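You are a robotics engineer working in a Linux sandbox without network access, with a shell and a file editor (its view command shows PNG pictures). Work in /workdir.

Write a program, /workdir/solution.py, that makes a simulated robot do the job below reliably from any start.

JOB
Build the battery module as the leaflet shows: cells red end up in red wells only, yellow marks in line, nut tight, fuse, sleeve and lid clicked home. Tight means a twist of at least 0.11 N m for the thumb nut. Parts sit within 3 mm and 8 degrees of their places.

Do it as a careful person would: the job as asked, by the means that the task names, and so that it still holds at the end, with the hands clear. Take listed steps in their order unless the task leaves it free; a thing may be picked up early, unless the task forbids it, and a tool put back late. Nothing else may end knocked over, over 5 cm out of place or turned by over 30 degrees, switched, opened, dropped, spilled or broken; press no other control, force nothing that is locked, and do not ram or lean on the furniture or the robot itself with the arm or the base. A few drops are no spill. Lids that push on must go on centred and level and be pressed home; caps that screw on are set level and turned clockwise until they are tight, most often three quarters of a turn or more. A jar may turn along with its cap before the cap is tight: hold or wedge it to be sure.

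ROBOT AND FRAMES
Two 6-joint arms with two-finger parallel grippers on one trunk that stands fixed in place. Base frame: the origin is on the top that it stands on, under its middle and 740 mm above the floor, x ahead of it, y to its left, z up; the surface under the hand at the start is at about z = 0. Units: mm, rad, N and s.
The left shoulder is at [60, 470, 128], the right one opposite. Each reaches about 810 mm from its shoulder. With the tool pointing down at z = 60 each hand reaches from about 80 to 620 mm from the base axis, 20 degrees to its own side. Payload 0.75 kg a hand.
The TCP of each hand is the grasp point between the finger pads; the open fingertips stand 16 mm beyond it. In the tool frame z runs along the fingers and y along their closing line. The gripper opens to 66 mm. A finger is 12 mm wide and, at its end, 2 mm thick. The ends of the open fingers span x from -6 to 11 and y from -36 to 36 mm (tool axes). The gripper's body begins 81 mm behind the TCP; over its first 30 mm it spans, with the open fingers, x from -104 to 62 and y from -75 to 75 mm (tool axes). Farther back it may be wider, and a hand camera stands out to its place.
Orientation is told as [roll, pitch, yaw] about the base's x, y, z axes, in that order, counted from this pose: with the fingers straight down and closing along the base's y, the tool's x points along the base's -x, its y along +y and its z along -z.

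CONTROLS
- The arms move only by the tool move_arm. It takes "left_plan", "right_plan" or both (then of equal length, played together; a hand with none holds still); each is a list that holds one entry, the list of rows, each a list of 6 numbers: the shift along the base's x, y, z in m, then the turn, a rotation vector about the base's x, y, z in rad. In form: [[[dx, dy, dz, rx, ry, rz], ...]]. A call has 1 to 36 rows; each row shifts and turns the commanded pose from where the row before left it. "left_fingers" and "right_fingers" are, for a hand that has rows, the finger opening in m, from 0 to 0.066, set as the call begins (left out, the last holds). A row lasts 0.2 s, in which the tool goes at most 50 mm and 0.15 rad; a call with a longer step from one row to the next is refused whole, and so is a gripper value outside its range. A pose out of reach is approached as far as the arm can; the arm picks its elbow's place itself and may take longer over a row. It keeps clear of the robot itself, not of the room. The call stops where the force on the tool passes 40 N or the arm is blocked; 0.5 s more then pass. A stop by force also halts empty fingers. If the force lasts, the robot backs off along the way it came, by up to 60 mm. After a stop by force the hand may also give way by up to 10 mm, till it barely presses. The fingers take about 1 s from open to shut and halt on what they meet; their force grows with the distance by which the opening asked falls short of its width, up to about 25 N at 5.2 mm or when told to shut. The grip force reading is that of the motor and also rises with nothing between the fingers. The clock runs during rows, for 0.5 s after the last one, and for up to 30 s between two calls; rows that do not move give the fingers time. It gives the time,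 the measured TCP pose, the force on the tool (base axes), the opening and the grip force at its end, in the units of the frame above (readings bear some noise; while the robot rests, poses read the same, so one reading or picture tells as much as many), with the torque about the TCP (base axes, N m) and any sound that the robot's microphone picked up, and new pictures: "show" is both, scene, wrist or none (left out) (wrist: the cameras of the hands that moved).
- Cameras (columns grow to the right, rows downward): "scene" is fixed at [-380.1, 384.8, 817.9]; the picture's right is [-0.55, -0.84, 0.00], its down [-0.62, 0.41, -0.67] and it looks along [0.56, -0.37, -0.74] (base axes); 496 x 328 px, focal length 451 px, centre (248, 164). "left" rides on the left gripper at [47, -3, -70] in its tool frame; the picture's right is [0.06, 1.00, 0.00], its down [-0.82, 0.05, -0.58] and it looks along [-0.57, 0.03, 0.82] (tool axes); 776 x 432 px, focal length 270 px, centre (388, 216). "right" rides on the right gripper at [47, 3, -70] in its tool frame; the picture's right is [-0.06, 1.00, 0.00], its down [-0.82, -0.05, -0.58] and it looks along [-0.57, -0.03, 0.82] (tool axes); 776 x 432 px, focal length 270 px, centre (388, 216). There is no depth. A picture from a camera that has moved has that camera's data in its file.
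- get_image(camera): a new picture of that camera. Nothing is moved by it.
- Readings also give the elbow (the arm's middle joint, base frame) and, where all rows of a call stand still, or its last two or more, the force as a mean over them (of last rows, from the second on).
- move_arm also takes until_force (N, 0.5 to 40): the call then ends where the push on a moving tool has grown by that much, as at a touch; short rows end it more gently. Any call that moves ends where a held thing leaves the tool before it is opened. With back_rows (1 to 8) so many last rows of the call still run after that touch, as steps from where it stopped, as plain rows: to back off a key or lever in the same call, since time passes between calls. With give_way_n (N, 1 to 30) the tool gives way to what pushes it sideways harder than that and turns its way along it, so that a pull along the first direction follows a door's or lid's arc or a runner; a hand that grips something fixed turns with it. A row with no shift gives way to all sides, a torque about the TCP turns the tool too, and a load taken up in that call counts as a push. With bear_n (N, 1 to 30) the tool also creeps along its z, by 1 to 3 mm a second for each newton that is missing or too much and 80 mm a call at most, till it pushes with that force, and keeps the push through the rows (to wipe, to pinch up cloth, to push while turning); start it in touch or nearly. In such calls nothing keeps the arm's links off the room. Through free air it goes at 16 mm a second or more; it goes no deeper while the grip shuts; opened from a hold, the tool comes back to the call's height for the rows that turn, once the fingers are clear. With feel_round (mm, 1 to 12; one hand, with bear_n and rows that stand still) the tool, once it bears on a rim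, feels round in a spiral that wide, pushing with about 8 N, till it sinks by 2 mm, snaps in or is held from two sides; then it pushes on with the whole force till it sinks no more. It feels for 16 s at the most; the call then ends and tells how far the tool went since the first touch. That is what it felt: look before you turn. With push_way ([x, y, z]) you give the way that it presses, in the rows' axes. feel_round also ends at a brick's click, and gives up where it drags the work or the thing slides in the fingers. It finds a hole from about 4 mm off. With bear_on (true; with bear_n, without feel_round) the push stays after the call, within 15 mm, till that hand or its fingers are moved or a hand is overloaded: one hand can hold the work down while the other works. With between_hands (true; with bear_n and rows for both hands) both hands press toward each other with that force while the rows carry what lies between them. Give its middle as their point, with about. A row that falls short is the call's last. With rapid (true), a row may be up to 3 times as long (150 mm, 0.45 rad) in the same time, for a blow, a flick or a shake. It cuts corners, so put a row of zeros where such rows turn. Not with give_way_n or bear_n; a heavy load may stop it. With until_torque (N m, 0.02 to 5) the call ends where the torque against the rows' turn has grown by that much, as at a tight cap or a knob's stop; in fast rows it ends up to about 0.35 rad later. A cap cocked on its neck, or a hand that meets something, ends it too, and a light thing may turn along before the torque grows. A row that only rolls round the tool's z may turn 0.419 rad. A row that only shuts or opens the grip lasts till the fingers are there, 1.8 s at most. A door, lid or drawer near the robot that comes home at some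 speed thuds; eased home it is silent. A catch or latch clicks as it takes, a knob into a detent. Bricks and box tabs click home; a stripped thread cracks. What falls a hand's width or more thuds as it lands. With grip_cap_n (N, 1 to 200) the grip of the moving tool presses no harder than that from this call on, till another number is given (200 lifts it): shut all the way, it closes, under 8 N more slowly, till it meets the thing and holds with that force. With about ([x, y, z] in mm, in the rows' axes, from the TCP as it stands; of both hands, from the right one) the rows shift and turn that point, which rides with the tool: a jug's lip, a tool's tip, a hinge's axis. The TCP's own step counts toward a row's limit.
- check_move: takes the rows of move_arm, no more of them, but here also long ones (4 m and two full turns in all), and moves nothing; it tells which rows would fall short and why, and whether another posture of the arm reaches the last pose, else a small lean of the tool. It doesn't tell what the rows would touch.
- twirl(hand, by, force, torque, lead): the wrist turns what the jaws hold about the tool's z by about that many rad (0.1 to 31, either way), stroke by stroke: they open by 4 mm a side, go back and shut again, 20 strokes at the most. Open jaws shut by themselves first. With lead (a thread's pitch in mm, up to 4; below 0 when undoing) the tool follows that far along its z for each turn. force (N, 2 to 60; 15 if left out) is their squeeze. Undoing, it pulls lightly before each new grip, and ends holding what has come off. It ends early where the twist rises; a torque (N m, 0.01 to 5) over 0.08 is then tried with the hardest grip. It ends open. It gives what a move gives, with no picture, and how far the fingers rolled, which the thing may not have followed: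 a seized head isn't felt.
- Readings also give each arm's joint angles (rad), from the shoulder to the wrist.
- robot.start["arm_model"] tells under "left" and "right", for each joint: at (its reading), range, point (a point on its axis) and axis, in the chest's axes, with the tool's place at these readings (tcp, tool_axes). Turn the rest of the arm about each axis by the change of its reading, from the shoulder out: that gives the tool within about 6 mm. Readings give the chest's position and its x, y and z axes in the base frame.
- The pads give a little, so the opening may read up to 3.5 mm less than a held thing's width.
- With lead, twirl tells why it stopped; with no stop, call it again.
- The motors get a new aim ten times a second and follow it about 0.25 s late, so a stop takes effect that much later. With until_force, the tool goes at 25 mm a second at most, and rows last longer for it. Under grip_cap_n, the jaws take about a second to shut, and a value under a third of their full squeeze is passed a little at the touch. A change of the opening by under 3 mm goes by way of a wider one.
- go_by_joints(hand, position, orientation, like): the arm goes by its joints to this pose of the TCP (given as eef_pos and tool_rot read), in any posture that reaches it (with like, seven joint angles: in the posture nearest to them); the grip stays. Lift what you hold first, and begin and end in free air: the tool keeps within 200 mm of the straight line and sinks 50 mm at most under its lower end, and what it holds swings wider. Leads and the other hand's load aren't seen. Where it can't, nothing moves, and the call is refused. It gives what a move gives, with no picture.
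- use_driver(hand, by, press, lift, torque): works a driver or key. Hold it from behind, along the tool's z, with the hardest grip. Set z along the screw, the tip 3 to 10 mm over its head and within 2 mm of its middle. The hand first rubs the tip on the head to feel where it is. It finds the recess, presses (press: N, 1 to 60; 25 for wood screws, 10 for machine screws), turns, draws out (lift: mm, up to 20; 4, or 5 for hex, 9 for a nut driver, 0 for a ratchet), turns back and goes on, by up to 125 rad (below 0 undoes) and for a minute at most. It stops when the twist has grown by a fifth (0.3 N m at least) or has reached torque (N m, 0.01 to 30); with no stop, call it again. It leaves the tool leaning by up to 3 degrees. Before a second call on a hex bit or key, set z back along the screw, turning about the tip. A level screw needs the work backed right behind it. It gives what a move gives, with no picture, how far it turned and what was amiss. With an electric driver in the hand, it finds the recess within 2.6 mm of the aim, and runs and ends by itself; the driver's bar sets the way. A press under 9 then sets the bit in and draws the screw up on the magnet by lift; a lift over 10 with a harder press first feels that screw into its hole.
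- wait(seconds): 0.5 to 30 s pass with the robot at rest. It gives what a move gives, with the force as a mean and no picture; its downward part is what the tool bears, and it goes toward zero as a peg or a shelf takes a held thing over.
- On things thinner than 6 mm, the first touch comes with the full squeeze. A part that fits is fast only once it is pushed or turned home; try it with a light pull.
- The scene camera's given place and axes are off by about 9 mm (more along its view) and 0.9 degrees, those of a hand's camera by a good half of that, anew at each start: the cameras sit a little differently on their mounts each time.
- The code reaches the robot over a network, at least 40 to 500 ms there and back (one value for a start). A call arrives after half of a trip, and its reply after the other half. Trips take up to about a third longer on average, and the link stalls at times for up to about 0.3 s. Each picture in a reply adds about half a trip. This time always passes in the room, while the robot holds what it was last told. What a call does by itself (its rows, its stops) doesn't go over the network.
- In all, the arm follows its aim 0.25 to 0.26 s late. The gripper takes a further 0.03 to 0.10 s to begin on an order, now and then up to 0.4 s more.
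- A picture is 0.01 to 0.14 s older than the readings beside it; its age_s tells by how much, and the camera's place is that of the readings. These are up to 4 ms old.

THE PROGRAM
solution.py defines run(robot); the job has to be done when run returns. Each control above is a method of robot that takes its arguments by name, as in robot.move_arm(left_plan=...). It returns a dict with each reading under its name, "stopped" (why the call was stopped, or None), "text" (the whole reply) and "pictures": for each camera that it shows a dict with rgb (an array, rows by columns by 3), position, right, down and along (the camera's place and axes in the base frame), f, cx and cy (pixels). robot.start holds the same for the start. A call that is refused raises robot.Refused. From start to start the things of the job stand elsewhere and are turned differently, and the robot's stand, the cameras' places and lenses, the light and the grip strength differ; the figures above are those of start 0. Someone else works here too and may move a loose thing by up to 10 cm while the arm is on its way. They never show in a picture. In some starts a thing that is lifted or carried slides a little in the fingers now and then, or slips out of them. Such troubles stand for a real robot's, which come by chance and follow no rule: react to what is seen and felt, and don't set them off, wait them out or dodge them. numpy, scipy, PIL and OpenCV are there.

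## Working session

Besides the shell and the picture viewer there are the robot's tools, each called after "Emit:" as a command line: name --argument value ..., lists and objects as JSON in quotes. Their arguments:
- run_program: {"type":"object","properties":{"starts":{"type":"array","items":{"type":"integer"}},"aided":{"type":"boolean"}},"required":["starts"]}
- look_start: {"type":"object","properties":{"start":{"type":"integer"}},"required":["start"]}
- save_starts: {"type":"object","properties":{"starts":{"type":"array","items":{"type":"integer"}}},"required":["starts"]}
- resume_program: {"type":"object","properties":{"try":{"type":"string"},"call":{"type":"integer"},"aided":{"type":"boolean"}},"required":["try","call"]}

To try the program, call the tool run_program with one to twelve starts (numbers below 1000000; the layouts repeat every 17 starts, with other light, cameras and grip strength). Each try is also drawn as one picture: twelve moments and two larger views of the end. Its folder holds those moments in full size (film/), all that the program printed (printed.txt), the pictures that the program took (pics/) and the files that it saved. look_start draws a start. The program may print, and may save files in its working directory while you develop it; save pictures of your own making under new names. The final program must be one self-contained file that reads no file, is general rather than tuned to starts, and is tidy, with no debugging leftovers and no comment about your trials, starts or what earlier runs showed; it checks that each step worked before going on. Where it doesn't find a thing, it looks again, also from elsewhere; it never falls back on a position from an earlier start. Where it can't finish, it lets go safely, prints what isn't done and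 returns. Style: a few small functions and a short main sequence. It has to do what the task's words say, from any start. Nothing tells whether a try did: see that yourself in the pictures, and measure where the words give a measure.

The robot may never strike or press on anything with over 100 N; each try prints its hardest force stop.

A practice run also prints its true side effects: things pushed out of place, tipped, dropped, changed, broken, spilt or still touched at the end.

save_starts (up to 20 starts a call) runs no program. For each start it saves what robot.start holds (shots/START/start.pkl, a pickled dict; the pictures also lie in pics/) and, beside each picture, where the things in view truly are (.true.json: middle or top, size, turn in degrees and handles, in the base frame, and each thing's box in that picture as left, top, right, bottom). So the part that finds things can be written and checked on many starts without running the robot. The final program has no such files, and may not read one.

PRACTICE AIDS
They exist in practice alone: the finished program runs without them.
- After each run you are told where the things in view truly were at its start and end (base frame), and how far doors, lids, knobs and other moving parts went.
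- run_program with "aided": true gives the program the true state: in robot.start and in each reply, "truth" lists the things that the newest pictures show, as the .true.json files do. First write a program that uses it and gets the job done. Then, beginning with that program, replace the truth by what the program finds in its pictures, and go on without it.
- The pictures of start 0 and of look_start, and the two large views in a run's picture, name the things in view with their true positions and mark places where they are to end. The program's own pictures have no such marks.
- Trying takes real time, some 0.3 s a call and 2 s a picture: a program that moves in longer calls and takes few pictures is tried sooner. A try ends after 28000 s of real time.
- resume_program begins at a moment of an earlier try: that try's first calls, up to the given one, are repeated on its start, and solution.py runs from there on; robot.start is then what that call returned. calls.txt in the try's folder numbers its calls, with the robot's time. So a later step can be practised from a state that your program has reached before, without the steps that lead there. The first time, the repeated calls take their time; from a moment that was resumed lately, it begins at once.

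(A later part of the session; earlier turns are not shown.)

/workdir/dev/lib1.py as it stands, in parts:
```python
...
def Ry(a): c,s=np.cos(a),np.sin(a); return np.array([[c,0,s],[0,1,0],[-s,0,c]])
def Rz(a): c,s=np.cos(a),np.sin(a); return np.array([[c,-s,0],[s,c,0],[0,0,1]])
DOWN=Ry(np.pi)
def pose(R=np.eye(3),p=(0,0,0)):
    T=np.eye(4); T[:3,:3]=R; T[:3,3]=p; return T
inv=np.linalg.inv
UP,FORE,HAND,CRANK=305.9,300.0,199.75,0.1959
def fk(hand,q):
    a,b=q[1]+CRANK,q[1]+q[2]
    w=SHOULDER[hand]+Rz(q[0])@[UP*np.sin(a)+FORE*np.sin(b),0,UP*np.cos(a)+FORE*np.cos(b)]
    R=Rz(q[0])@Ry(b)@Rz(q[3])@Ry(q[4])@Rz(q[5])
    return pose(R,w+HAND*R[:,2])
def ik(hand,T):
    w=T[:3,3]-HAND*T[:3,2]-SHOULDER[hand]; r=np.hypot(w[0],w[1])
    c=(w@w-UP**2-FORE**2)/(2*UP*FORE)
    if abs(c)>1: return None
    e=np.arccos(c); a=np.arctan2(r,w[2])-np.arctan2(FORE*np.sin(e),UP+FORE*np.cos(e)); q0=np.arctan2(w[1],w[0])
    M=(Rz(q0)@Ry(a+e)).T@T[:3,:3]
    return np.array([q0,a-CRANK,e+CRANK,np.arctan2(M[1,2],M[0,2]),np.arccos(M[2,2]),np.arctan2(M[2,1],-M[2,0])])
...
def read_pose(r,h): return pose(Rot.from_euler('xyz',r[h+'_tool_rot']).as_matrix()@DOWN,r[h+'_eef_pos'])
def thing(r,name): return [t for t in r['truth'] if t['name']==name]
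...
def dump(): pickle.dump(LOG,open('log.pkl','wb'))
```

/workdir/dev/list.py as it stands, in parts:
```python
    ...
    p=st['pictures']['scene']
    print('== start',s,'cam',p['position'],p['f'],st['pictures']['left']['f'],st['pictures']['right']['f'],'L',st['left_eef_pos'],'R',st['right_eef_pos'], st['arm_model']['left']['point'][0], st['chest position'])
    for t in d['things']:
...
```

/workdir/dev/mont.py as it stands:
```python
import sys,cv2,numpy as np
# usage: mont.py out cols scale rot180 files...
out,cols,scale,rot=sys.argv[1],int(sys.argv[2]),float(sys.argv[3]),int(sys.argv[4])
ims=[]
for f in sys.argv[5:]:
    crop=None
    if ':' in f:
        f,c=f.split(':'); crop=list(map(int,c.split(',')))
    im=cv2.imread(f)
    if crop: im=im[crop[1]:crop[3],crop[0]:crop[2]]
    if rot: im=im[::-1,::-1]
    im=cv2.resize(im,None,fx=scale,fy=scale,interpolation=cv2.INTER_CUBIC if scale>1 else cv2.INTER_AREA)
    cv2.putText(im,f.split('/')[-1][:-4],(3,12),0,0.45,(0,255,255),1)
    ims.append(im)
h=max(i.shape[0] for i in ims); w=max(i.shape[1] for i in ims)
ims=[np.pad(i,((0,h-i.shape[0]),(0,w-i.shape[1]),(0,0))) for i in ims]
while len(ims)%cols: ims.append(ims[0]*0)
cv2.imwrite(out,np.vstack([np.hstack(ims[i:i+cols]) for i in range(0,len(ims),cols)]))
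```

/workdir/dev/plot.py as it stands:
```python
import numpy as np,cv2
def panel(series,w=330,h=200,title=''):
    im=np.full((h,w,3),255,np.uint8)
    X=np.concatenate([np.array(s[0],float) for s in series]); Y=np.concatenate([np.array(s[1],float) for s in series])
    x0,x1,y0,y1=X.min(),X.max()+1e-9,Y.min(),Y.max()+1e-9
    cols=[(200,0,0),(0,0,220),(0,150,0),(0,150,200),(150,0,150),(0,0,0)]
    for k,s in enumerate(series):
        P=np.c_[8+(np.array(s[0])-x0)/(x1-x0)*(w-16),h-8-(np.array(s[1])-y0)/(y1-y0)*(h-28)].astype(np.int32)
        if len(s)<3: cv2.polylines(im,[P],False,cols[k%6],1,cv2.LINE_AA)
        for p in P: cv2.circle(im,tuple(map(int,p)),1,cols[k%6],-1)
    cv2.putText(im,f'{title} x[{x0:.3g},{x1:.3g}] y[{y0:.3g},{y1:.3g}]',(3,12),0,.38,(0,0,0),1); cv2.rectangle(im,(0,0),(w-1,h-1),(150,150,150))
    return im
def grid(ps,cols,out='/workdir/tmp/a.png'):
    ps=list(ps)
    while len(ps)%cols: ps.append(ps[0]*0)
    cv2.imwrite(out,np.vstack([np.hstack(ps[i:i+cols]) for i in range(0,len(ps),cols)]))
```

View /workdir/tmp/a.png

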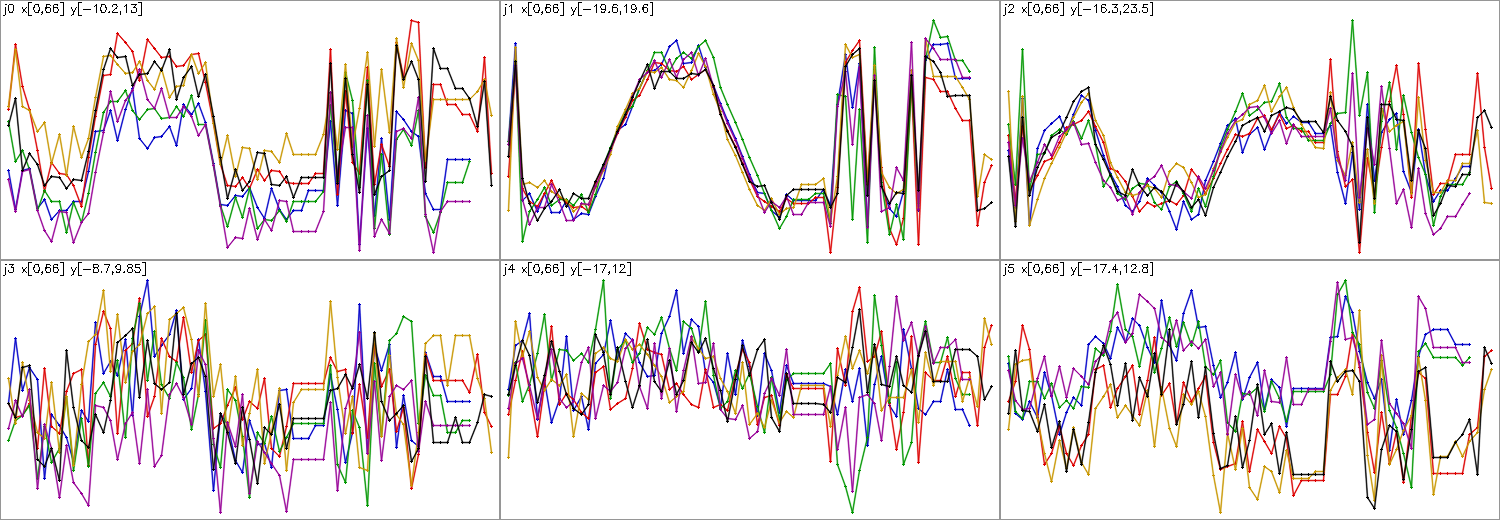

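```bash
cd /workdir
cat > dev/vis1.py <<'E'
from lib1 import *
PAL=dict(table=(110,140,165),red=(160,35,35),white=(175,175,170),black=(32,32,34),steel=(135,135,125),blue=(35,60,120),yellow=(200,165,25),
  cell=(35,130,90),green=(25,100,40),brass=(130,95,30),pink=(190,90,130),grey=(100,100,100),slate=(48,52,66),bar=(80,88,115),dark=(12,12,12))
NAMES=list(PAL); RGB=np.array([PAL[n] for n in NAMES],np.float32)
class Solid:
    def __init__(s,colour,z0,z1,at=(0,0),r=0,hole=0,outline=None,side=None):
        s.top,s.side=NAMES.index(colour),NAMES.index(side or colour); s.z=np.array([z0,z1],float); s.at=np.array(at,float); s.r=r; s.hole=hole
        s.outline=None if outline is None else np.array(outline,float)+s.at
    def hit(s,o,d):
        tz=(s.z[:,None]-o[2])/d[:,2]; lo,hi=tz.min(0),tz.max(0)
        def circle(r):
            e=o[:2]-s.at; a=(d[:,:2]**2).sum(1)+1e-12; b=d[:,:2]@e; w=np.sqrt(np.maximum(b*b-a*(e@e-r*r),0)); return (-b-w)/a,(-b+w)/a
        if s.outline is None: a,b=circle(s.r)
        else:
            e=np.roll(s.outline,-1,0)-s.outline; n=np.c_[e[:,1],-e[:,0]]; k=n@d[:,:2].T; t=((s.outline-o[:2])*n).sum(1)[:,None]/(k+1e-12)
            a,b=np.where(k<0,t,-1e9).max(0),np.where(k>=0,t,1e9).min(0)
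        t,end=np.maximum(lo,a),np.minimum(hi,b)
        if s.hole:
            a,b=circle(s.hole); t=np.where((t>a)&(t<b),b,t)
        return np.where((t<end)&(t>0),t,1e9),np.where(t==lo,s.top,s.side)
    def edges(s,o):
        P=[];Q=[]
        def line(a,b,n):
            u=(np.arange(n)[:,None]+1)/(n+1); a=np.array(a);b=np.array(b); P.append(a+u*(b-a)); Q.append(np.tile((b-a)/np.linalg.norm(b-a),(n,1)))
        tall=s.z[1]-s.z[0]>1
        if s.outline is None:
            n=48 if s.r>25 else 24 if s.r>5 else 12
            a=np.arange(n)*2*np.pi/n; u=np.c_[np.cos(a),np.sin(a),0*a]
            for r,z in [(s.r,s.z[1])]+[(s.r,s.z[0])]*int(tall)+[(s.hole,s.z[1])]*int(s.hole>0):
                P.append(u*r+[*s.at,z]); Q.append(np.c_[-u[:,1],u[:,0],0*a])
            if tall:
                e=o[:2]-s.at; k=np.arccos(min(1,s.r/np.hypot(*e)))
                for a in np.arctan2(e[1],e[0])+np.array([k,-k]):
                    p=s.at+s.r*np.array([np.cos(a),np.sin(a)]); line([*p,s.z[0]],[*p,s.z[1]],8)
        else:
            for a,b in zip(s.outline,np.roll(s.outline,-1,0)):
                n=16 if np.linalg.norm(a-b)>40 else 4
                line([*a,s.z[1]],[*b,s.z[1]],n)
                if tall: line([*a,s.z[0]],[*b,s.z[0]],n); line([*a,s.z[0]],[*a,s.z[1]],3)
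        return np.vstack(P),np.vstack(Q)
def rect(w,h): return np.array([[-w,-h],[w,-h],[w,h],[-w,h]])/2
def cast(scene,d):
    T=np.full(len(d),1e9); C=np.zeros(len(d),int)
    for model,X in scene:
        o=inv(X)[:3,3]; dd=d@X[:3,:3]
        for s in model:
            t,c=s.hit(o,dd); C=np.where(t<T,c,C); T=np.minimum(T,t)
    return T,C
F=270.4; CC=np.array([387.5,215.5])
def proj(P): return P[...,:2]/P[...,2:]*F+CC
def rays(uv): return np.c_[(uv-CC)/F,np.ones(len(uv))]
def app(X,P): return P@X[:3,:3].T+X[:3,3]
def model_edges(model,X):
    o=inv(X)[:3,3]; E=[s.edges(o) for s in model]; return np.vstack([e[0] for e in E]),np.vstack([e[1] for e in E])
def visible(model,X,others=(),mask=None):
    P,Q=model_edges(model,X); Pc=app(X,P); uv=proj(Pc); t=proj(app(X,P+.1*Q))-uv; n=t[:,::-1]*[1,-1]/(np.linalg.norm(t,axis=1,keepdims=True)+1e-9)
    T,C=cast([(model,X),*others],rays(np.vstack([uv-1.6*n,uv-.4*n,uv+.4*n,uv+1.6*n]))); T=T.reshape(4,-1); C=C.reshape(4,-1)
    k=(C[1]!=C[2])&(C[0]==C[1])&(C[2]==C[3])&(T[1:3].max(0)>Pc[:,2]-.7)&(T[1:3].min(0)>Pc[:,2]-6)&(uv>3).all(1)&(uv<[772,428]).all(1)&(Pc[:,2]>10)
    if mask is not None: k&=~mask[np.clip(uv[:,1],0,431).astype(int),np.clip(uv[:,0],0,775).astype(int)]
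    i=np.flatnonzero(k); return i,P[i],n[i],C[1][i],C[2][i]
def normalise(rgb):
    im=rgb.astype(np.float32); s=im[::4,::4].reshape(-1,3); l=np.log(s+1)
    k=(s[:,1]>60)&(l[:,2]-l[:,0]>.15)&(l[:,2]-l[:,0]<.75)&(l[:,2]>l[:,1])&(l[:,1]>l[:,0]+.05)
    return im*(RGB[0]/np.median(s[k],0))
def feat(c):
    l=np.log(c+15); return np.stack([l[...,0]-l[...,1],l[...,2]-l[...,1],.3*l.mean(-1)],-1)
def sample(im,uv): uv=uv.astype(np.float32); return cv2.remap(im,uv[...,0],uv[...,1],cv2.INTER_LINEAR,borderMode=cv2.BORDER_REPLICATE)
def search(im,uv,n,a,b,reach):
    s=np.arange(-reach-2,reach+2.1,.5); p=sum(sample(im,uv[:,None]+s[:,None]*n[:,None]+k*(n[:,::-1]*[1,-1])[:,None]) for k in (-1,0,1))/3
    f=feat(p); fa,fb=feat(RGB[a])[:,None],feat(RGB[b])[:,None]; gap=np.linalg.norm(fb-fa,axis=2)
    da=np.linalg.norm(f-fa,axis=2)[:,:-8]; db=np.linalg.norm(f-fb,axis=2)[:,8:]
    turn=((f[:,8:]-f[:,:-8])*(fb-fa)).sum(2)/gap**2
    g=np.linalg.norm(p[:,5:-3]-p[:,3:-5],axis=2)
    peak=np.zeros_like(g,bool); peak[:,1:-1]=(g[:,1:-1]>=g[:,2:])&(g[:,1:-1]>g[:,:-2])
    score=peak*np.sqrt(g)*np.clip(turn,0,.7)*np.exp(-(da**2+db**2)/(2*(.15+.35*gap)**2))
    j=np.clip(score.argmax(1),1,g.shape[1]-2); r=np.arange(len(j)); g0,g1,g2=g[r,j-1],g[r,j],g[r,j+1]
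    return s[4:-4][j]+.25*(g0-g2)/np.minimum(g0-2*g1+g2,-1e-6),score[r,j]>.5
def nudge(X,x): return X@pose(Rot.from_rotvec(x[3:]).as_matrix(),x[:3])
def diff(A,B): D=inv(A)@B; return np.r_[D[:3,3],Rot.from_matrix(D[:3,:3]).as_rotvec()]
def coarse(im,model,X,reach,others=(),mask=None):
    _,P,n,a,b=visible(model,X,others,mask); uv=proj(app(X,P)); pts=np.vstack([uv-2*n,uv+2*n]); c=np.r_[a,b]
    g=np.arange(-reach,reach+1,3); sh=np.stack(np.meshgrid(g,g),-1).reshape(-1,2); fi=feat(cv2.GaussianBlur(im,(0,0),1))
    f=sample(fi,pts[:,None]+sh); cost=np.minimum(np.linalg.norm(f-feat(RGB[c])[:,None],axis=2),.6).mean(0)
    m=uv.mean(0); u,v=rays(np.array([m,m+sh[cost.argmin()]])); w=np.cross(u,v)/np.linalg.norm(u)/np.linalg.norm(v)
    return pose(Rot.from_rotvec(w).as_matrix())@X
def fit(im,model,X,sig=(8,8,8,.06,.06,.06),others=(),mask=None,reaches=(8,4,2,2),X0=None):
    X0=X if X0 is None else X0; W=np.diag(1/np.array(sig,float)**2)
    for reach in reaches:
        i,P,n,a,b=visible(model,X,others,mask)
        if len(i)<6: return X,dict(good=0,n=0,rms=9)
        uv=proj(app(X,P)); s,k=search(im,uv,n,a,b,reach); tgt=uv+s[:,None]*n
        for it in range(6):
            Pc=app(X,P); e=((tgt-proj(Pc))*n).sum(1)
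            gc=np.c_[n,-(n*Pc[:,:2]).sum(1)/Pc[:,2]]*F/Pc[:,2:]; go=gc@X[:3,:3]; J=np.c_[go,np.cross(P,go)]
            w=k/(1+(e/max(.6,reach/2/(1+it)))**2)**2
            X=nudge(X,np.linalg.solve(J.T@(w[:,None]*J)+W,J.T@(w*e)-W@diff(X0,X)))
    g=k&(abs(e)<1)
    return X,dict(i=i,n_=n,tgt=tgt,k=k,e=e,a=a,b=b,good=g.mean(),n=len(i),rms=np.sqrt((e[g]**2).mean()) if g.any() else 9,uv=uv)
def cam_pose(p):
    u,_,v=np.linalg.svd(np.c_[p['right'],p['down'],p['along']]); return pose(u@v,p['position'])
def overlay(im,items,size=520,box=None,info=None):
    U=[proj(app(X,visible(m,X,[o for o in items if o[1] is not X])[1])) for m,X in items]; A=U[0]
    if box is None:
        c=(A.min(0)+A.max(0))/2; h=(A.max(0)-A.min(0)).max()/2+12
    else: c=np.array(box[:2]); h=box[2]
    k=size/2/h; M=np.array([[k,0,(h-c[0])*k],[0,k,(h-c[1])*k]])
    o=np.ascontiguousarray(cv2.warpAffine(np.clip(255*(im/255)**.75,0,255).astype(np.uint8),M,(size,size),flags=cv2.INTER_CUBIC)[...,::-1])
    for u,col in zip(U,[(0,255,0),(255,255,0),(255,0,255),(0,255,255)]*5):
        for p in u@M[:,:2].T+M[:,2]: cv2.circle(o,(int(p[0]*8),int(p[1]*8)),7,col,-1,cv2.LINE_AA,3)
    return np.ascontiguousarray(o[::-1,::-1])
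def finger_mask(im):
    d=(cv2.GaussianBlur(im,(0,0),1.5).max(2)<75).astype(np.uint8); d[:140]=0; d[:,320:456]=0
    return cv2.dilate(d,np.ones((7,7),np.uint8))>0
def bundle(make,par,obs,free,rounds=3,sig=(8,8,8,.06,.06,.06),reaches=(4,2),fixed=False):
    """obs: dicts with im, X, mask, others"""
    for rd in range(rounds):
        H=np.eye(len(free))*.05; g=np.zeros(len(free)); model=make(par); alt=[make({**par,k:par[k]+.01}) for k in free]
        for o in obs:
            o['X'],I=fit(o['im'],model,o['X'],o.get('sig',sig),o.get('others',()),o.get('mask'),reaches,o.get('X0')); o['info']=I
            if I['good']<.3: continue
            X=o['X']; P=model_edges(model,X)[0][I['i']]; Pc=app(X,P); n=I['n_']
            go=(np.c_[n,-(n*Pc[:,:2]).sum(1)/Pc[:,2]]*F/Pc[:,2:])@X[:3,:3]; J=np.c_[go,np.cross(P,go)]
            K=np.stack([((model_edges(m,X)[0][I['i']]-P)*go).sum(1)/.01 for m in alt],1)
            w=I['k']/(1+(I['e']/(reaches[-1]/2))**2); e=I['e']; A=inv(J.T@(w[:,None]*J)+np.diag(1/np.array(o.get('sig',sig))**2)); B=K.T@(w[:,None]*J)
            H+=K.T@(w[:,None]*K)-B@A@B.T; g+=K.T@(w*e)-B@A@(J.T@(w*e)-diff(o.get('X0',X),X)/np.array(o.get('sig',sig))**2)
        for k,d in zip(free,np.linalg.solve(H,g)): par[k]+=np.clip(d,-2,2)
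        print('good',np.median([o['info']['good'] for o in obs]).round(2),'rms',np.median([o['info']['rms'] for o in obs]).round(2))
    print({k:round(float(v),2) for k,v in par.items()}); return par
E
cat > dev/geo_foot.py <<'E'
import sys; sys.path.insert(0,'dev')
from vis1 import *; from plot import grid
par=dict(pitch=24.5,ro=12.6,ri=11.2,jig=130,ring=43,ringz=21,lip=39.5,lipz=30,bx=48.5,bw=9,bl=24,bz=18,tx=47,tw=8,tl=10,tz=28,sx=50,sy=10.5,sw=10,sl=9,top=53)
def make(p):
    m=[Solid('steel',0,8,outline=rect(p['jig'],p['jig']),side='grey'),Solid('black',8,p['ringz'],r=p['ring']),Solid('black',p['ringz'],p['lipz'],r=p['lip'])]
    for k in range(7):
        a=np.radians(30+60*k); m.append(Solid('white' if k%2 else 'red',p['lipz']-3,p['top'],at=p['pitch']*(k<6)*np.array([np.cos(a),np.sin(a)]),r=p['ro'],hole=p['ri']))
    m+=[Solid('blue',8,p['bz'],at=(p['bx'],0),outline=rect(p['bw'],p['bl'])),Solid('yellow',8,p['tz'],at=(-p['tx'],0),outline=rect(p['tw'],p['tl']))]
    for s in (1,-1): m+=[Solid('blue',8,p['bz'],at=(0,s*p['bx']),outline=rect(p['bl'],p['bw'])),Solid('blue',8,p['bz'],at=(-p['sx'],s*p['sy']),outline=rect(p['sw'],p['sl']))]
    return m
if __name__=='__main__':
    L=pickle.load(open('runs/005_start13/log.pkl','rb')); c=thing(L[0],'module foot')[0]['centre']; out=[]
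    for r in [r for r in L if r['tag']=='poses'][::5]:
        p=r['pictures'][r['hand']]; im=normalise(p['rgb']); X=inv(cam_pose(p))@pose(p=[c[0],c[1],0]); m=make(par); t=time.time()
        X=coarse(im,m,X,45); t1=time.time(); X,I=fit(im,m,X,mask=finger_mask(im)); print(I['good'],I['n'],I['rms'],t1-t,time.time()-t1)
        out.append(overlay(im,[(m,X)]))
    grid(out,3)
E
python3 dev/geo_foot.py
```

```text
0.571917808219178 292 0.4487227894157592 0.10024571418762207 0.08485960960388184
0.71875 288 0.40786993315430475 0.07912421226501465 0.06790876388549805
0.6195286195286195 297 0.46276652092605536 0.04948592185974121 0.06656622886657715
0.4364820846905538 307 0.5080736979623501 0.059174537658691406 0.0684814453125
0.7142857142857143 252 0.4497537940366461 0.05103492736816406 0.06632471084594727
0.6125 320 0.4501926836335157 0.057241201400756836 0.06775951385498047
```

View /workdir/tmp/a.png

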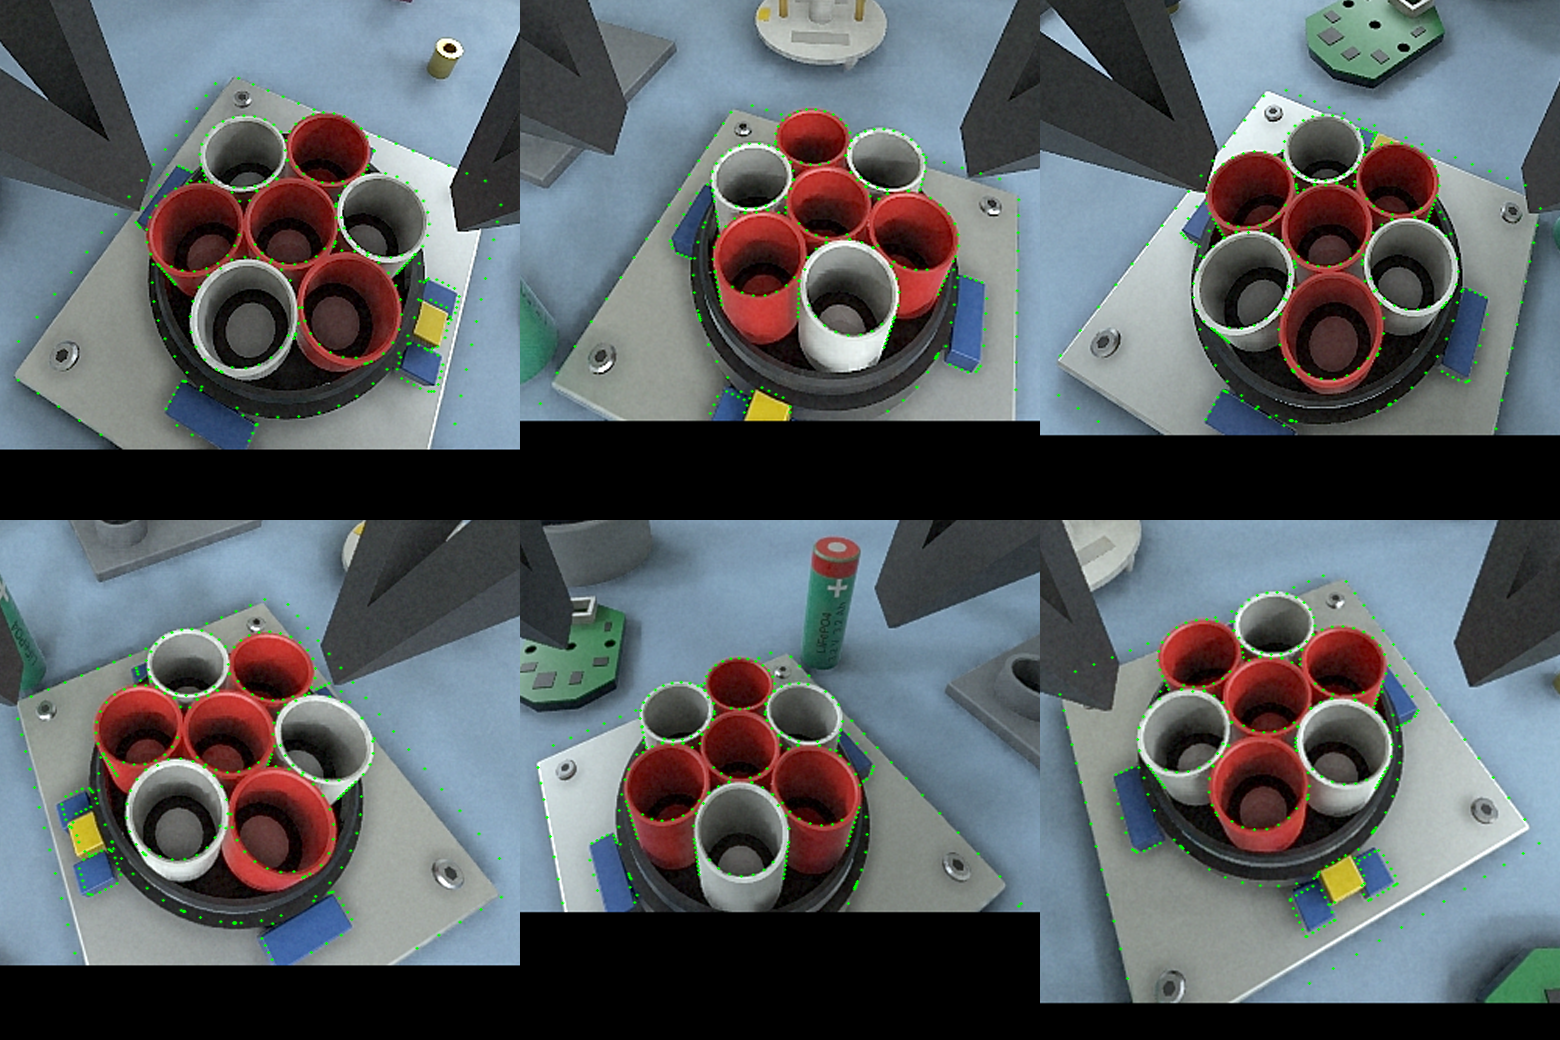

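```bash
cd /workdir; sed -i "s/rect(p\['jig'\],p\['jig'\])/rect(p['jx'],p['jig']),at=(p['j0'],0)/; s/jig=130,/jig=130,jx=116,j0=0,/" dev/geo_foot.py; cat > dev/t1.py <<'E'
import sys; sys.path.insert(0,'dev')
from geo_foot import *
obs=[]
for d in ('13','0','9'):
    L=pickle.load(open(f'runs/005_start{d}/log.pkl','rb')); c=thing(L[0],'module foot')[0]['centre']
    for r in [r for r in L if r['tag']=='poses']:
        p=r['pictures'][r['hand']]; im=normalise(p['rgb']); X=inv(cam_pose(p))@pose(p=[c[0],c[1],0]); m=make(par); mask=finger_mask(im)
        X=coarse(im,m,X,45); X,I=fit(im,m,X,mask=mask); obs.append(dict(im=im,X=X,mask=mask))
free=[k for k in par if k not in('top','ring','ri','lip','lipz')]
bundle(make,par,obs,free,2,reaches=(5,4)); bundle(make,par,obs,free,3,reaches=(2,))
pickle.dump(par,open('tmp/foot.pkl','wb'))
m=make(par)
for a in range(len(NAMES)):
  for b in range(a):
    e=np.concatenate([np.r_[I['e'][(I['a']==a)&(I['b']==b)&I['k']],-I['e'][(I['a']==b)&(I['b']==a)&I['k']]] for I in [o['info'] for o in obs]])
    n=sum((((I['a']==a)&(I['b']==b))|((I['a']==b)&(I['b']==a))).sum() for I in [o['info'] for o in obs])
    if n>100: print(NAMES[a],NAMES[b],n,len(e),np.median(e).round(2),np.median(abs(e-np.median(e))).round(2))
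grid([overlay(o['im'],[(m,o['X'])],700) for o in obs[6:60:34]],2)
E
python3 dev/t1.py
```

```text
good 0.61 rms 0.46
good 0.73 rms 0.39
{'pitch': 24.76, 'ro': 12.5, 'ri': 11.2, 'jig': 130.0, 'jx': 119.87, 'j0': -0.06, 'ring': 43.0, 'ringz': 25.0, 'lip': 39.5, 'lipz': 30.0, 'bx': 48.17, 'bw': 8.01, 'bl': 23.65, 'bz': 18.0, 'tx': 47.24, 'tw': 8.18, 'tl': 9.77, 'tz': 24.17, 'sx': 49.26, 'sy': 9.73, 'sw': 9.86, 'sl': 8.24, 'top': 53.0}
good 0.84 rms 0.35
good 0.84 rms 0.33
good 0.85 rms 0.33
{'pitch': 24.75, 'ro': 12.46, 'ri': 11.2, 'jig': 129.85, 'jx': 119.84, 'j0': -0.03, 'ring': 43.0, 'ringz': 25.8, 'lip': 39.5, 'lipz': 30.0, 'bx': 48.04, 'bw': 8.17, 'bl': 23.69, 'bz': 17.91, 'tx': 47.21, 'tw': 8.23, 'tl': 10.03, 'tz': 23.91, 'sx': 49.09, 'sy': 9.72, 'sw': 10.07, 'sl': 8.29, 'top': 53.0}
red table 531 522 -0.47 0.34
white table 519 504 0.11 0.16
white red 4299 3789 0.07 0.25
black red 4026 2945 -0.11 0.19
black white 3392 3209 -0.15 0.19
steel table 3736 3674 0.01 0.12
steel red 839 811 0.49 0.27
steel white 930 586 0.08 0.12
steel black 1870 1519 -0.03 0.26
blue red 164 156 0.01 0.12
blue white 180 172 -0.05 0.08
blue black 535 473 -0.12 0.22
blue steel 4476 4141 0.01 0.17
yellow black 385 352 0.02 0.25
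yellow steel 249 243 -0.16 0.34
yellow blue 643 569 0.05 0.19
```

View /workdir/tmp/a.png

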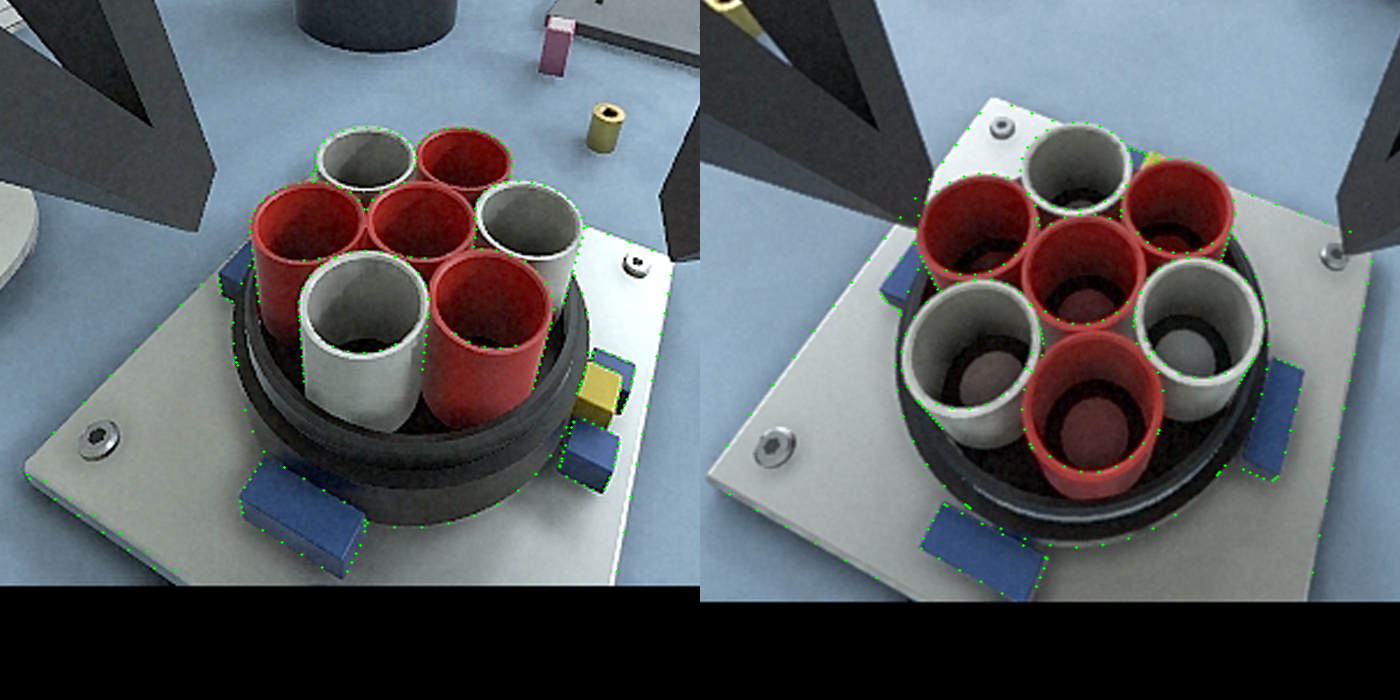

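```bash
cd /workdir; sed -i "s/^par=dict.*/par=dict(pitch=24.8,ro=12.5,ri=11.2,jig=130,jx=120,j0=0,ring=43,ringz=26,lip=39.5,lipz=32,bx=48,bw=8,bl=24,bz=18,tx=47.2,tw=8,tl=10,tz=24,sx=49,sy=9.7,sw=10,sl=8,top=53)/" dev/geo_foot.py; cat > dev/t2.py <<'E'
import sys; sys.path.insert(0,'dev')
from geo_foot import *
obs={}; m=make(par)
for d in ('13','0','9'):
    L=pickle.load(open(f'runs/005_start{d}/log.pkl','rb')); c=thing(L[0],'module foot')[0]['centre']; W=pose(p=[c[0],c[1],0])
    for r in [r for r in L if r['tag'] in('poses','fine') and r['pictures']]:
        h=r['hand']; p=r['pictures'][h]; im=normalise(p['rgb']); X=inv(cam_pose(p))@W; mask=finger_mask(im)
        X=coarse(im,m,X,45); X,I=fit(im,m,X,mask=mask); X,I=fit(im,m,X,mask=mask,reaches=(3,2))
        obs.setdefault((d,h),[]).append(dict(tag=r['tag'],true=W@inv(X),cam=cam_pose(p),T=read_pose(r,h),good=I['good'],f=r[h+'_wrist_force']))
pickle.dump(obs,open('tmp/kin.pkl','wb'))
E
python3 dev/t2.py; cat > dev/t3.py <<'E'
import sys; sys.path.insert(0,'dev')
from vis1 import *; from plot import *
from scipy.optimize import least_squares
np.set_printoptions(suppress=True,precision=1,linewidth=170)
obs=pickle.load(open('tmp/kin.pkl','rb'))
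def mount(h): s=1 if h=='left' else -1; return pose(Rz(-.06*s))@pose(Ry(-np.radians(35))@Rz(np.pi/2),[47.2,0,-70])
def lever(q):
    a,b=q[1]+CRANK,q[1]+q[2]; R=Ry(b)@Rz(q[3])@Ry(q[4]); z=R[:,2]; m=np.cross(z,[0,0,-1])
    return np.sin(a),np.sin(b),z[0],m@Ry(b)[:,2],m@R[:,1]
ps=[]
for (d,h),O in obs.items():
    O=[o for o in O if o['good']>.65]
    def res(x):
        E=[]
        for o in O:
            q=ik(h,o['T']); l=lever(q)
            dq=np.r_[x[6:11],0]+[0,x[11]*(l[0]+.6*l[1]+.15*l[2]),0,x[12]*l[3],x[13]*l[4],0]
            M=nudge(mount(h),x[:6]*[1,1,1,1e-3,1e-3,1e-3]); T=fk(h,q+dq*1e-3); Tt=o['true']@inv(M)
            E.append(np.r_[Rz(-q[0])@(app(Tt,np.array([0,0,50]))-app(T,np.array([0,0,50]))),Rz(-q[0])@Rot.from_matrix(Tt[:3,:3]@T[:3,:3].T).as_rotvec()*1e3,(ik(h,Tt)-ik(h,T))*1e3])
        return np.array(E)
    x=least_squares(lambda x:np.r_[(res(x)[:,:6]*[1,1,1,.3,.3,.3]).ravel(),x/100],np.zeros(14)).x
    E=res(x); print(d,h,len(O),'mount',x[:6],'joints',x[6:11],'flex',x[11:],'raw',np.sqrt((res(x*0)**2).mean(0))[:6],'res',E.std(0)[:6])
    n=np.arange(len(E)); ps+=[panel([(n,E[:,j+k]) for j in range(3)],400,170,t) for k,t in ((0,'pos'),(3,'rot'),(6,'q012'),(9,'q345'))]
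grid(ps,4)
E
python3 dev/t3.py
```

```text
13 left 34 mount [ -1.1   3.9   5.   -4.4   6.5 -15. ] joints [  8.4 -21.4  18.7 -33.8   0.5] flex [ 5.8  1.8 -1.3] raw [ 4.2  4.6  1.6 36.9  3.6 32.5] res [0.2 0.2 0.2 2.  1.1 0.6]
13 right 34 mount [ 4.2 -7.8  8.3 -8.1 -8.5 14.1] joints [  6.7 -31.8  16.4  29.7 -23. ] flex [ 8.4 -0.5  2.3] raw [ 3.9 13.1  3.8 31.8 32.9 18.1] res [0.3 0.5 0.2 2.3 1.9 1.4]
0 left 33 mount [ -3.2   0.8  -2.8 -12.1   1.5 -22.3] joints [ 13.5 -31.6  31.6 -45.7  -4.2] flex [ 6.2  4.1 -2. ] raw [ 6.4  5.9  6.3 55.  10.4 37.9] res [0.3 0.3 0.3 2.2 2.  1.1]
0 right 16 mount [  4.7  -1.6   1.   -8.3 -18.   25.5] joints [ 64.4 -41.6  10.1 -73.5 -67.1] flex [ 26.3 -10.9   9. ] raw [13.6 16.   6.2 64.3 74.8 54.3] res [0.3 1.8 0.5 8.  5.3 5.9]
9 left 34 mount [ -0.7  -2.2   3.1 -14.   17.3  -2.7] joints [-28.2   9.7 -10.5  43.8 -11.9] flex [-2.3  1.4 -5.2] raw [ 7.5  4.8  2.5 50.2 27.9 22.2] res [0.4 0.3 0.2 3.3 1.7 1.2]
9 right 34 mount [ -1.1   0.6  -2.8 -15.6  11.  -11.2] joints [ 26.7   7.2  -1.1 -39.6 -11.5] flex [ -0.7 -12.6  -5.4] raw [ 2.8  3.9  1.5 39.5 20.5 54.6] res [0.3 0.4 0.2 3.1 2.5 1.4]
```

View /workdir/tmp/a.png

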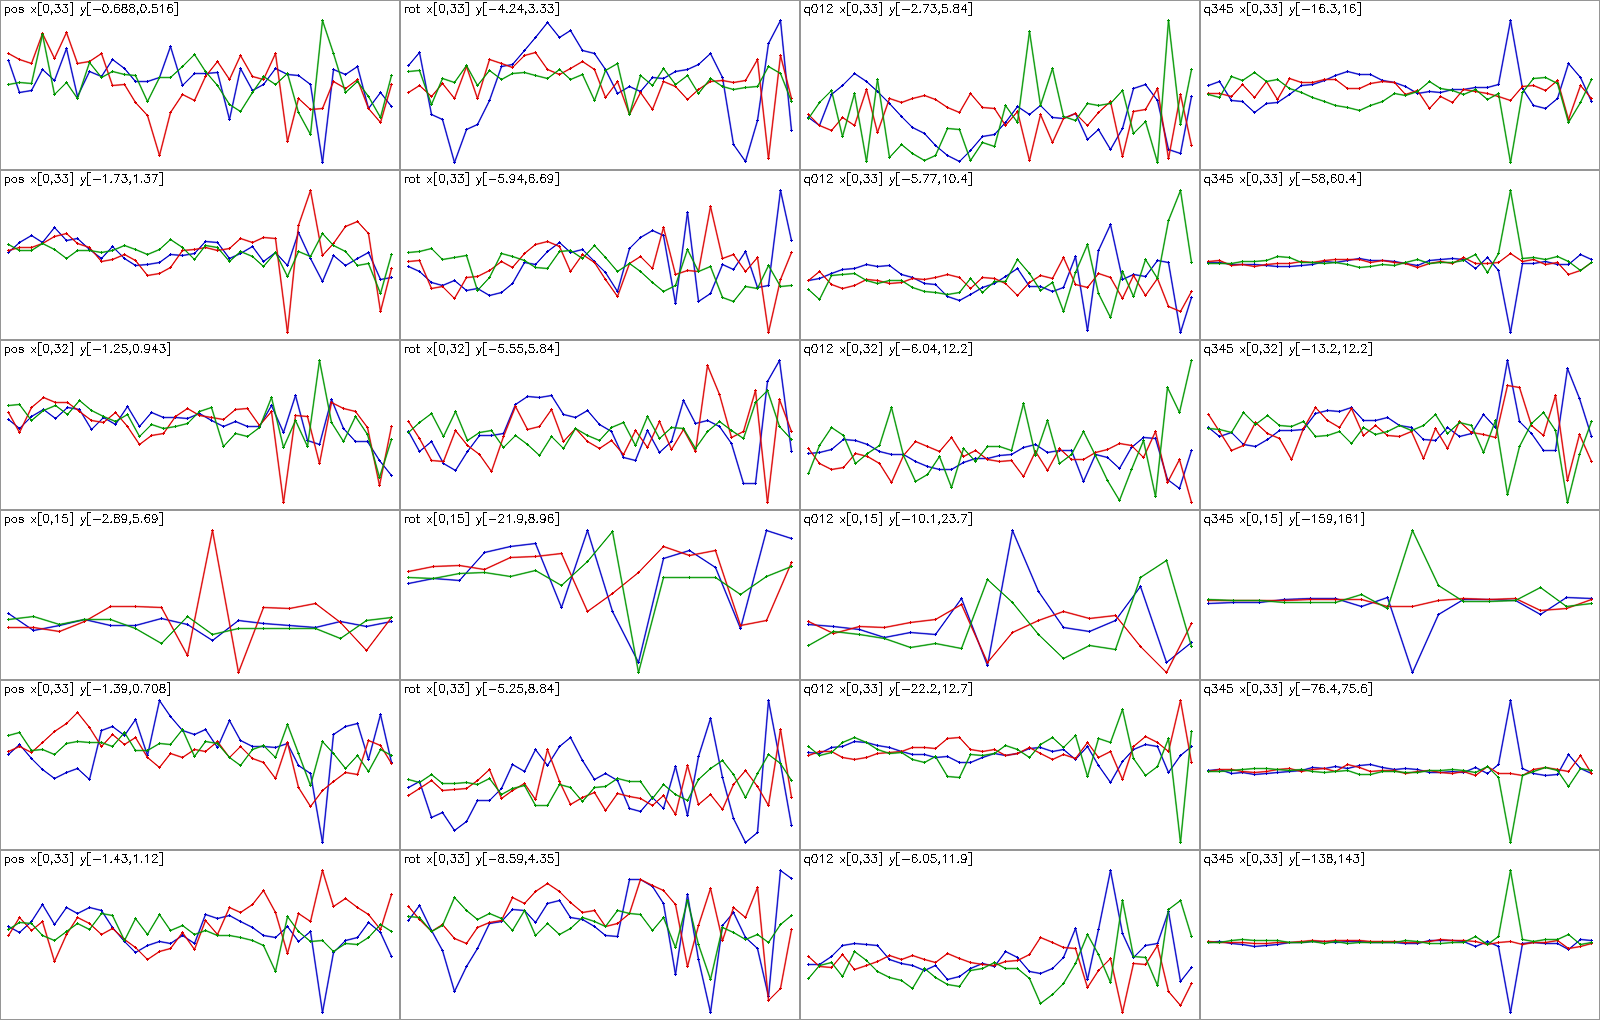

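```bash
cd /workdir; cat > dev/t4.py <<'E'
import sys; sys.path.insert(0,'dev')
from geo_foot import *
np.set_printoptions(suppress=True,precision=4,linewidth=170)
m=make(par); out=[]
for d in ('13','0','9'):
  L=pickle.load(open(f'runs/005_start{d}/log.pkl','rb')); c=thing(L[0],'module foot')[0]['centre']; W=pose(p=[c[0],c[1],0])
  for h in ('left','right'):
    H=np.zeros((4,4)); g=np.zeros(4); G=[]
    for r in [r for r in L if r['tag'] in('poses','fine') and r['pictures'] and r['hand']==h]:
        p=r['pictures'][h]; im=normalise(p['rgb']); X=inv(cam_pose(p))@W; mask=finger_mask(im)
        X=coarse(im,m,X,75); X,I=fit(im,m,X,mask=mask); X,I=fit(im,m,X,mask=mask,reaches=(3,2)); G.append(I['good'])
        if I['good']<.7: continue
        P=model_edges(m,X)[0][I['i']]; Pc=app(X,P); n=I['n_']; u=Pc[:,:2]/Pc[:,2:]
        go=(np.c_[n,-(n*Pc[:,:2]).sum(1)/Pc[:,2]]*F/Pc[:,2:])@X[:3,:3]; J=np.c_[go,np.cross(P,go)]
        K=np.c_[(u*n).sum(1)*F,(u*n).sum(1)*F*(u*u).sum(1),n]
        w=I['k']/(1+(I['e']/.5)**2); e=I['e']; A=inv(J.T@(w[:,None]*J)); B=K.T@(w[:,None]*J)
        H+=K.T@(w[:,None]*K)-B@A@B.T; g+=K.T@(w*e)-B@A@(J.T@(w*e))
    print(d,h,np.min(G).round(2),np.median(G).round(2),'f,k1,cx,cy',np.linalg.solve(H,g),np.sqrt(np.diag(inv(H)))*.35,np.linalg.solve(H[:2,:2],g[:2]))
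E
python3 dev/t4.py; sed -i 's/X,45)/X,75)/' dev/t2.py; python3 dev/t2.py; python3 dev/t3.py | grep '^0 right'
```

```text
13 left 0.79 0.83 f,k1,cx,cy [ 0.0043 -0.0019 -0.4589  1.5293] [0.0004 0.0008 0.0905 0.2593] [0.0035 0.0021]
13 right 0.79 0.85 f,k1,cx,cy [ 0.0049  0.0002 -0.125   1.1534] [0.0004 0.0005 0.0944 0.2005] [0.0046 0.0024]
0 left 0.15 0.78 f,k1,cx,cy [ 0.0035 -0.0003 -0.3339  1.6676] [0.0005 0.0007 0.1006 0.2436] [0.0023 0.0039]
0 right 0.06 0.53 f,k1,cx,cy [-0.0003  0.0015 -0.1712  0.0136] [0.0008 0.0012 0.1442 0.4091] [-0.0002  0.0015]
9 left 0.75 0.79 f,k1,cx,cy [ 0.0007 -0.0028 -0.1975  1.6697] [0.0004 0.0007 0.0855 0.2458] [0.0001 0.0012]
9 right 0.69 0.8 f,k1,cx,cy [-0.0012  0.0011 -0.2953  0.2416] [0.0005 0.0008 0.0901 0.2763] [-0.001   0.0019]
0 right 17 mount [  4.7  -1.5   0.9  -8.4 -17.5  25.4] joints [ 64.2 -41.    9.9 -73.1 -67. ] flex [ 26.  -10.5   8.6] raw [13.5 16.   6.  63.8 74.8 54.4] res [0.3 1.8 0.5 7.8 5.2 5.8]
```

```bash
cd /workdir; cat > dev/t5.py <<'E'
import sys; sys.path.insert(0,'dev')
from geo_foot import *
m=make(par); out=[]
L=pickle.load(open(f'runs/005_start0/log.pkl','rb')); c=thing(L[0],'module foot')[0]['centre']; W=pose(p=[c[0],c[1],0]); h='right'
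for r in [r for r in L if r['tag'] in('poses','fine') and r['pictures'] and r['hand']==h][2::6]:
    p=r['pictures'][h]; im=normalise(p['rgb']); X=X0=inv(cam_pose(p))@W; mask=finger_mask(im)
    X=coarse(im,m,X,75); X,I=fit(im,m,X,mask=mask); X,I=fit(im,m,X,mask=mask,reaches=(3,2)); print(I['good'],im.mean((0,1))/p['rgb'].mean((0,1)),diff(X0,X).round(2))
    out.append(overlay(im,[(m,X)],400))
grid(out,3)
E
python3 dev/t5.py
```

```text
0.0903010033444816 [1.12235884 1.16665133 1.17020795] [ 5.34 -4.85 -1.41 -0.07  0.03 -0.04]
0.07553956834532374 [1.15775519 1.19685688 1.20429455] [ 6.6  -3.56  1.45 -0.03 -0.01 -0.04]
0.08333333333333333 [1.06797398 1.11119549 1.11485219] [ 6.61 -5.37  3.12 -0.04 -0.03 -0.04]
0.8483606557377049 [1.07788164 1.11997452 1.1301087 ] [  3.55 -20.83  -1.84  -0.05   0.08  -0.05]
0.8974358974358975 [1.09995817 1.13842967 1.14572967] [ 17.31 -27.35 -19.67  -0.06   0.08  -0.08]
0.8828828828828829 [1.10003208 1.13815942 1.15375845] [ -5.62 -18.63   3.99  -0.03   0.1   -0.03]
```

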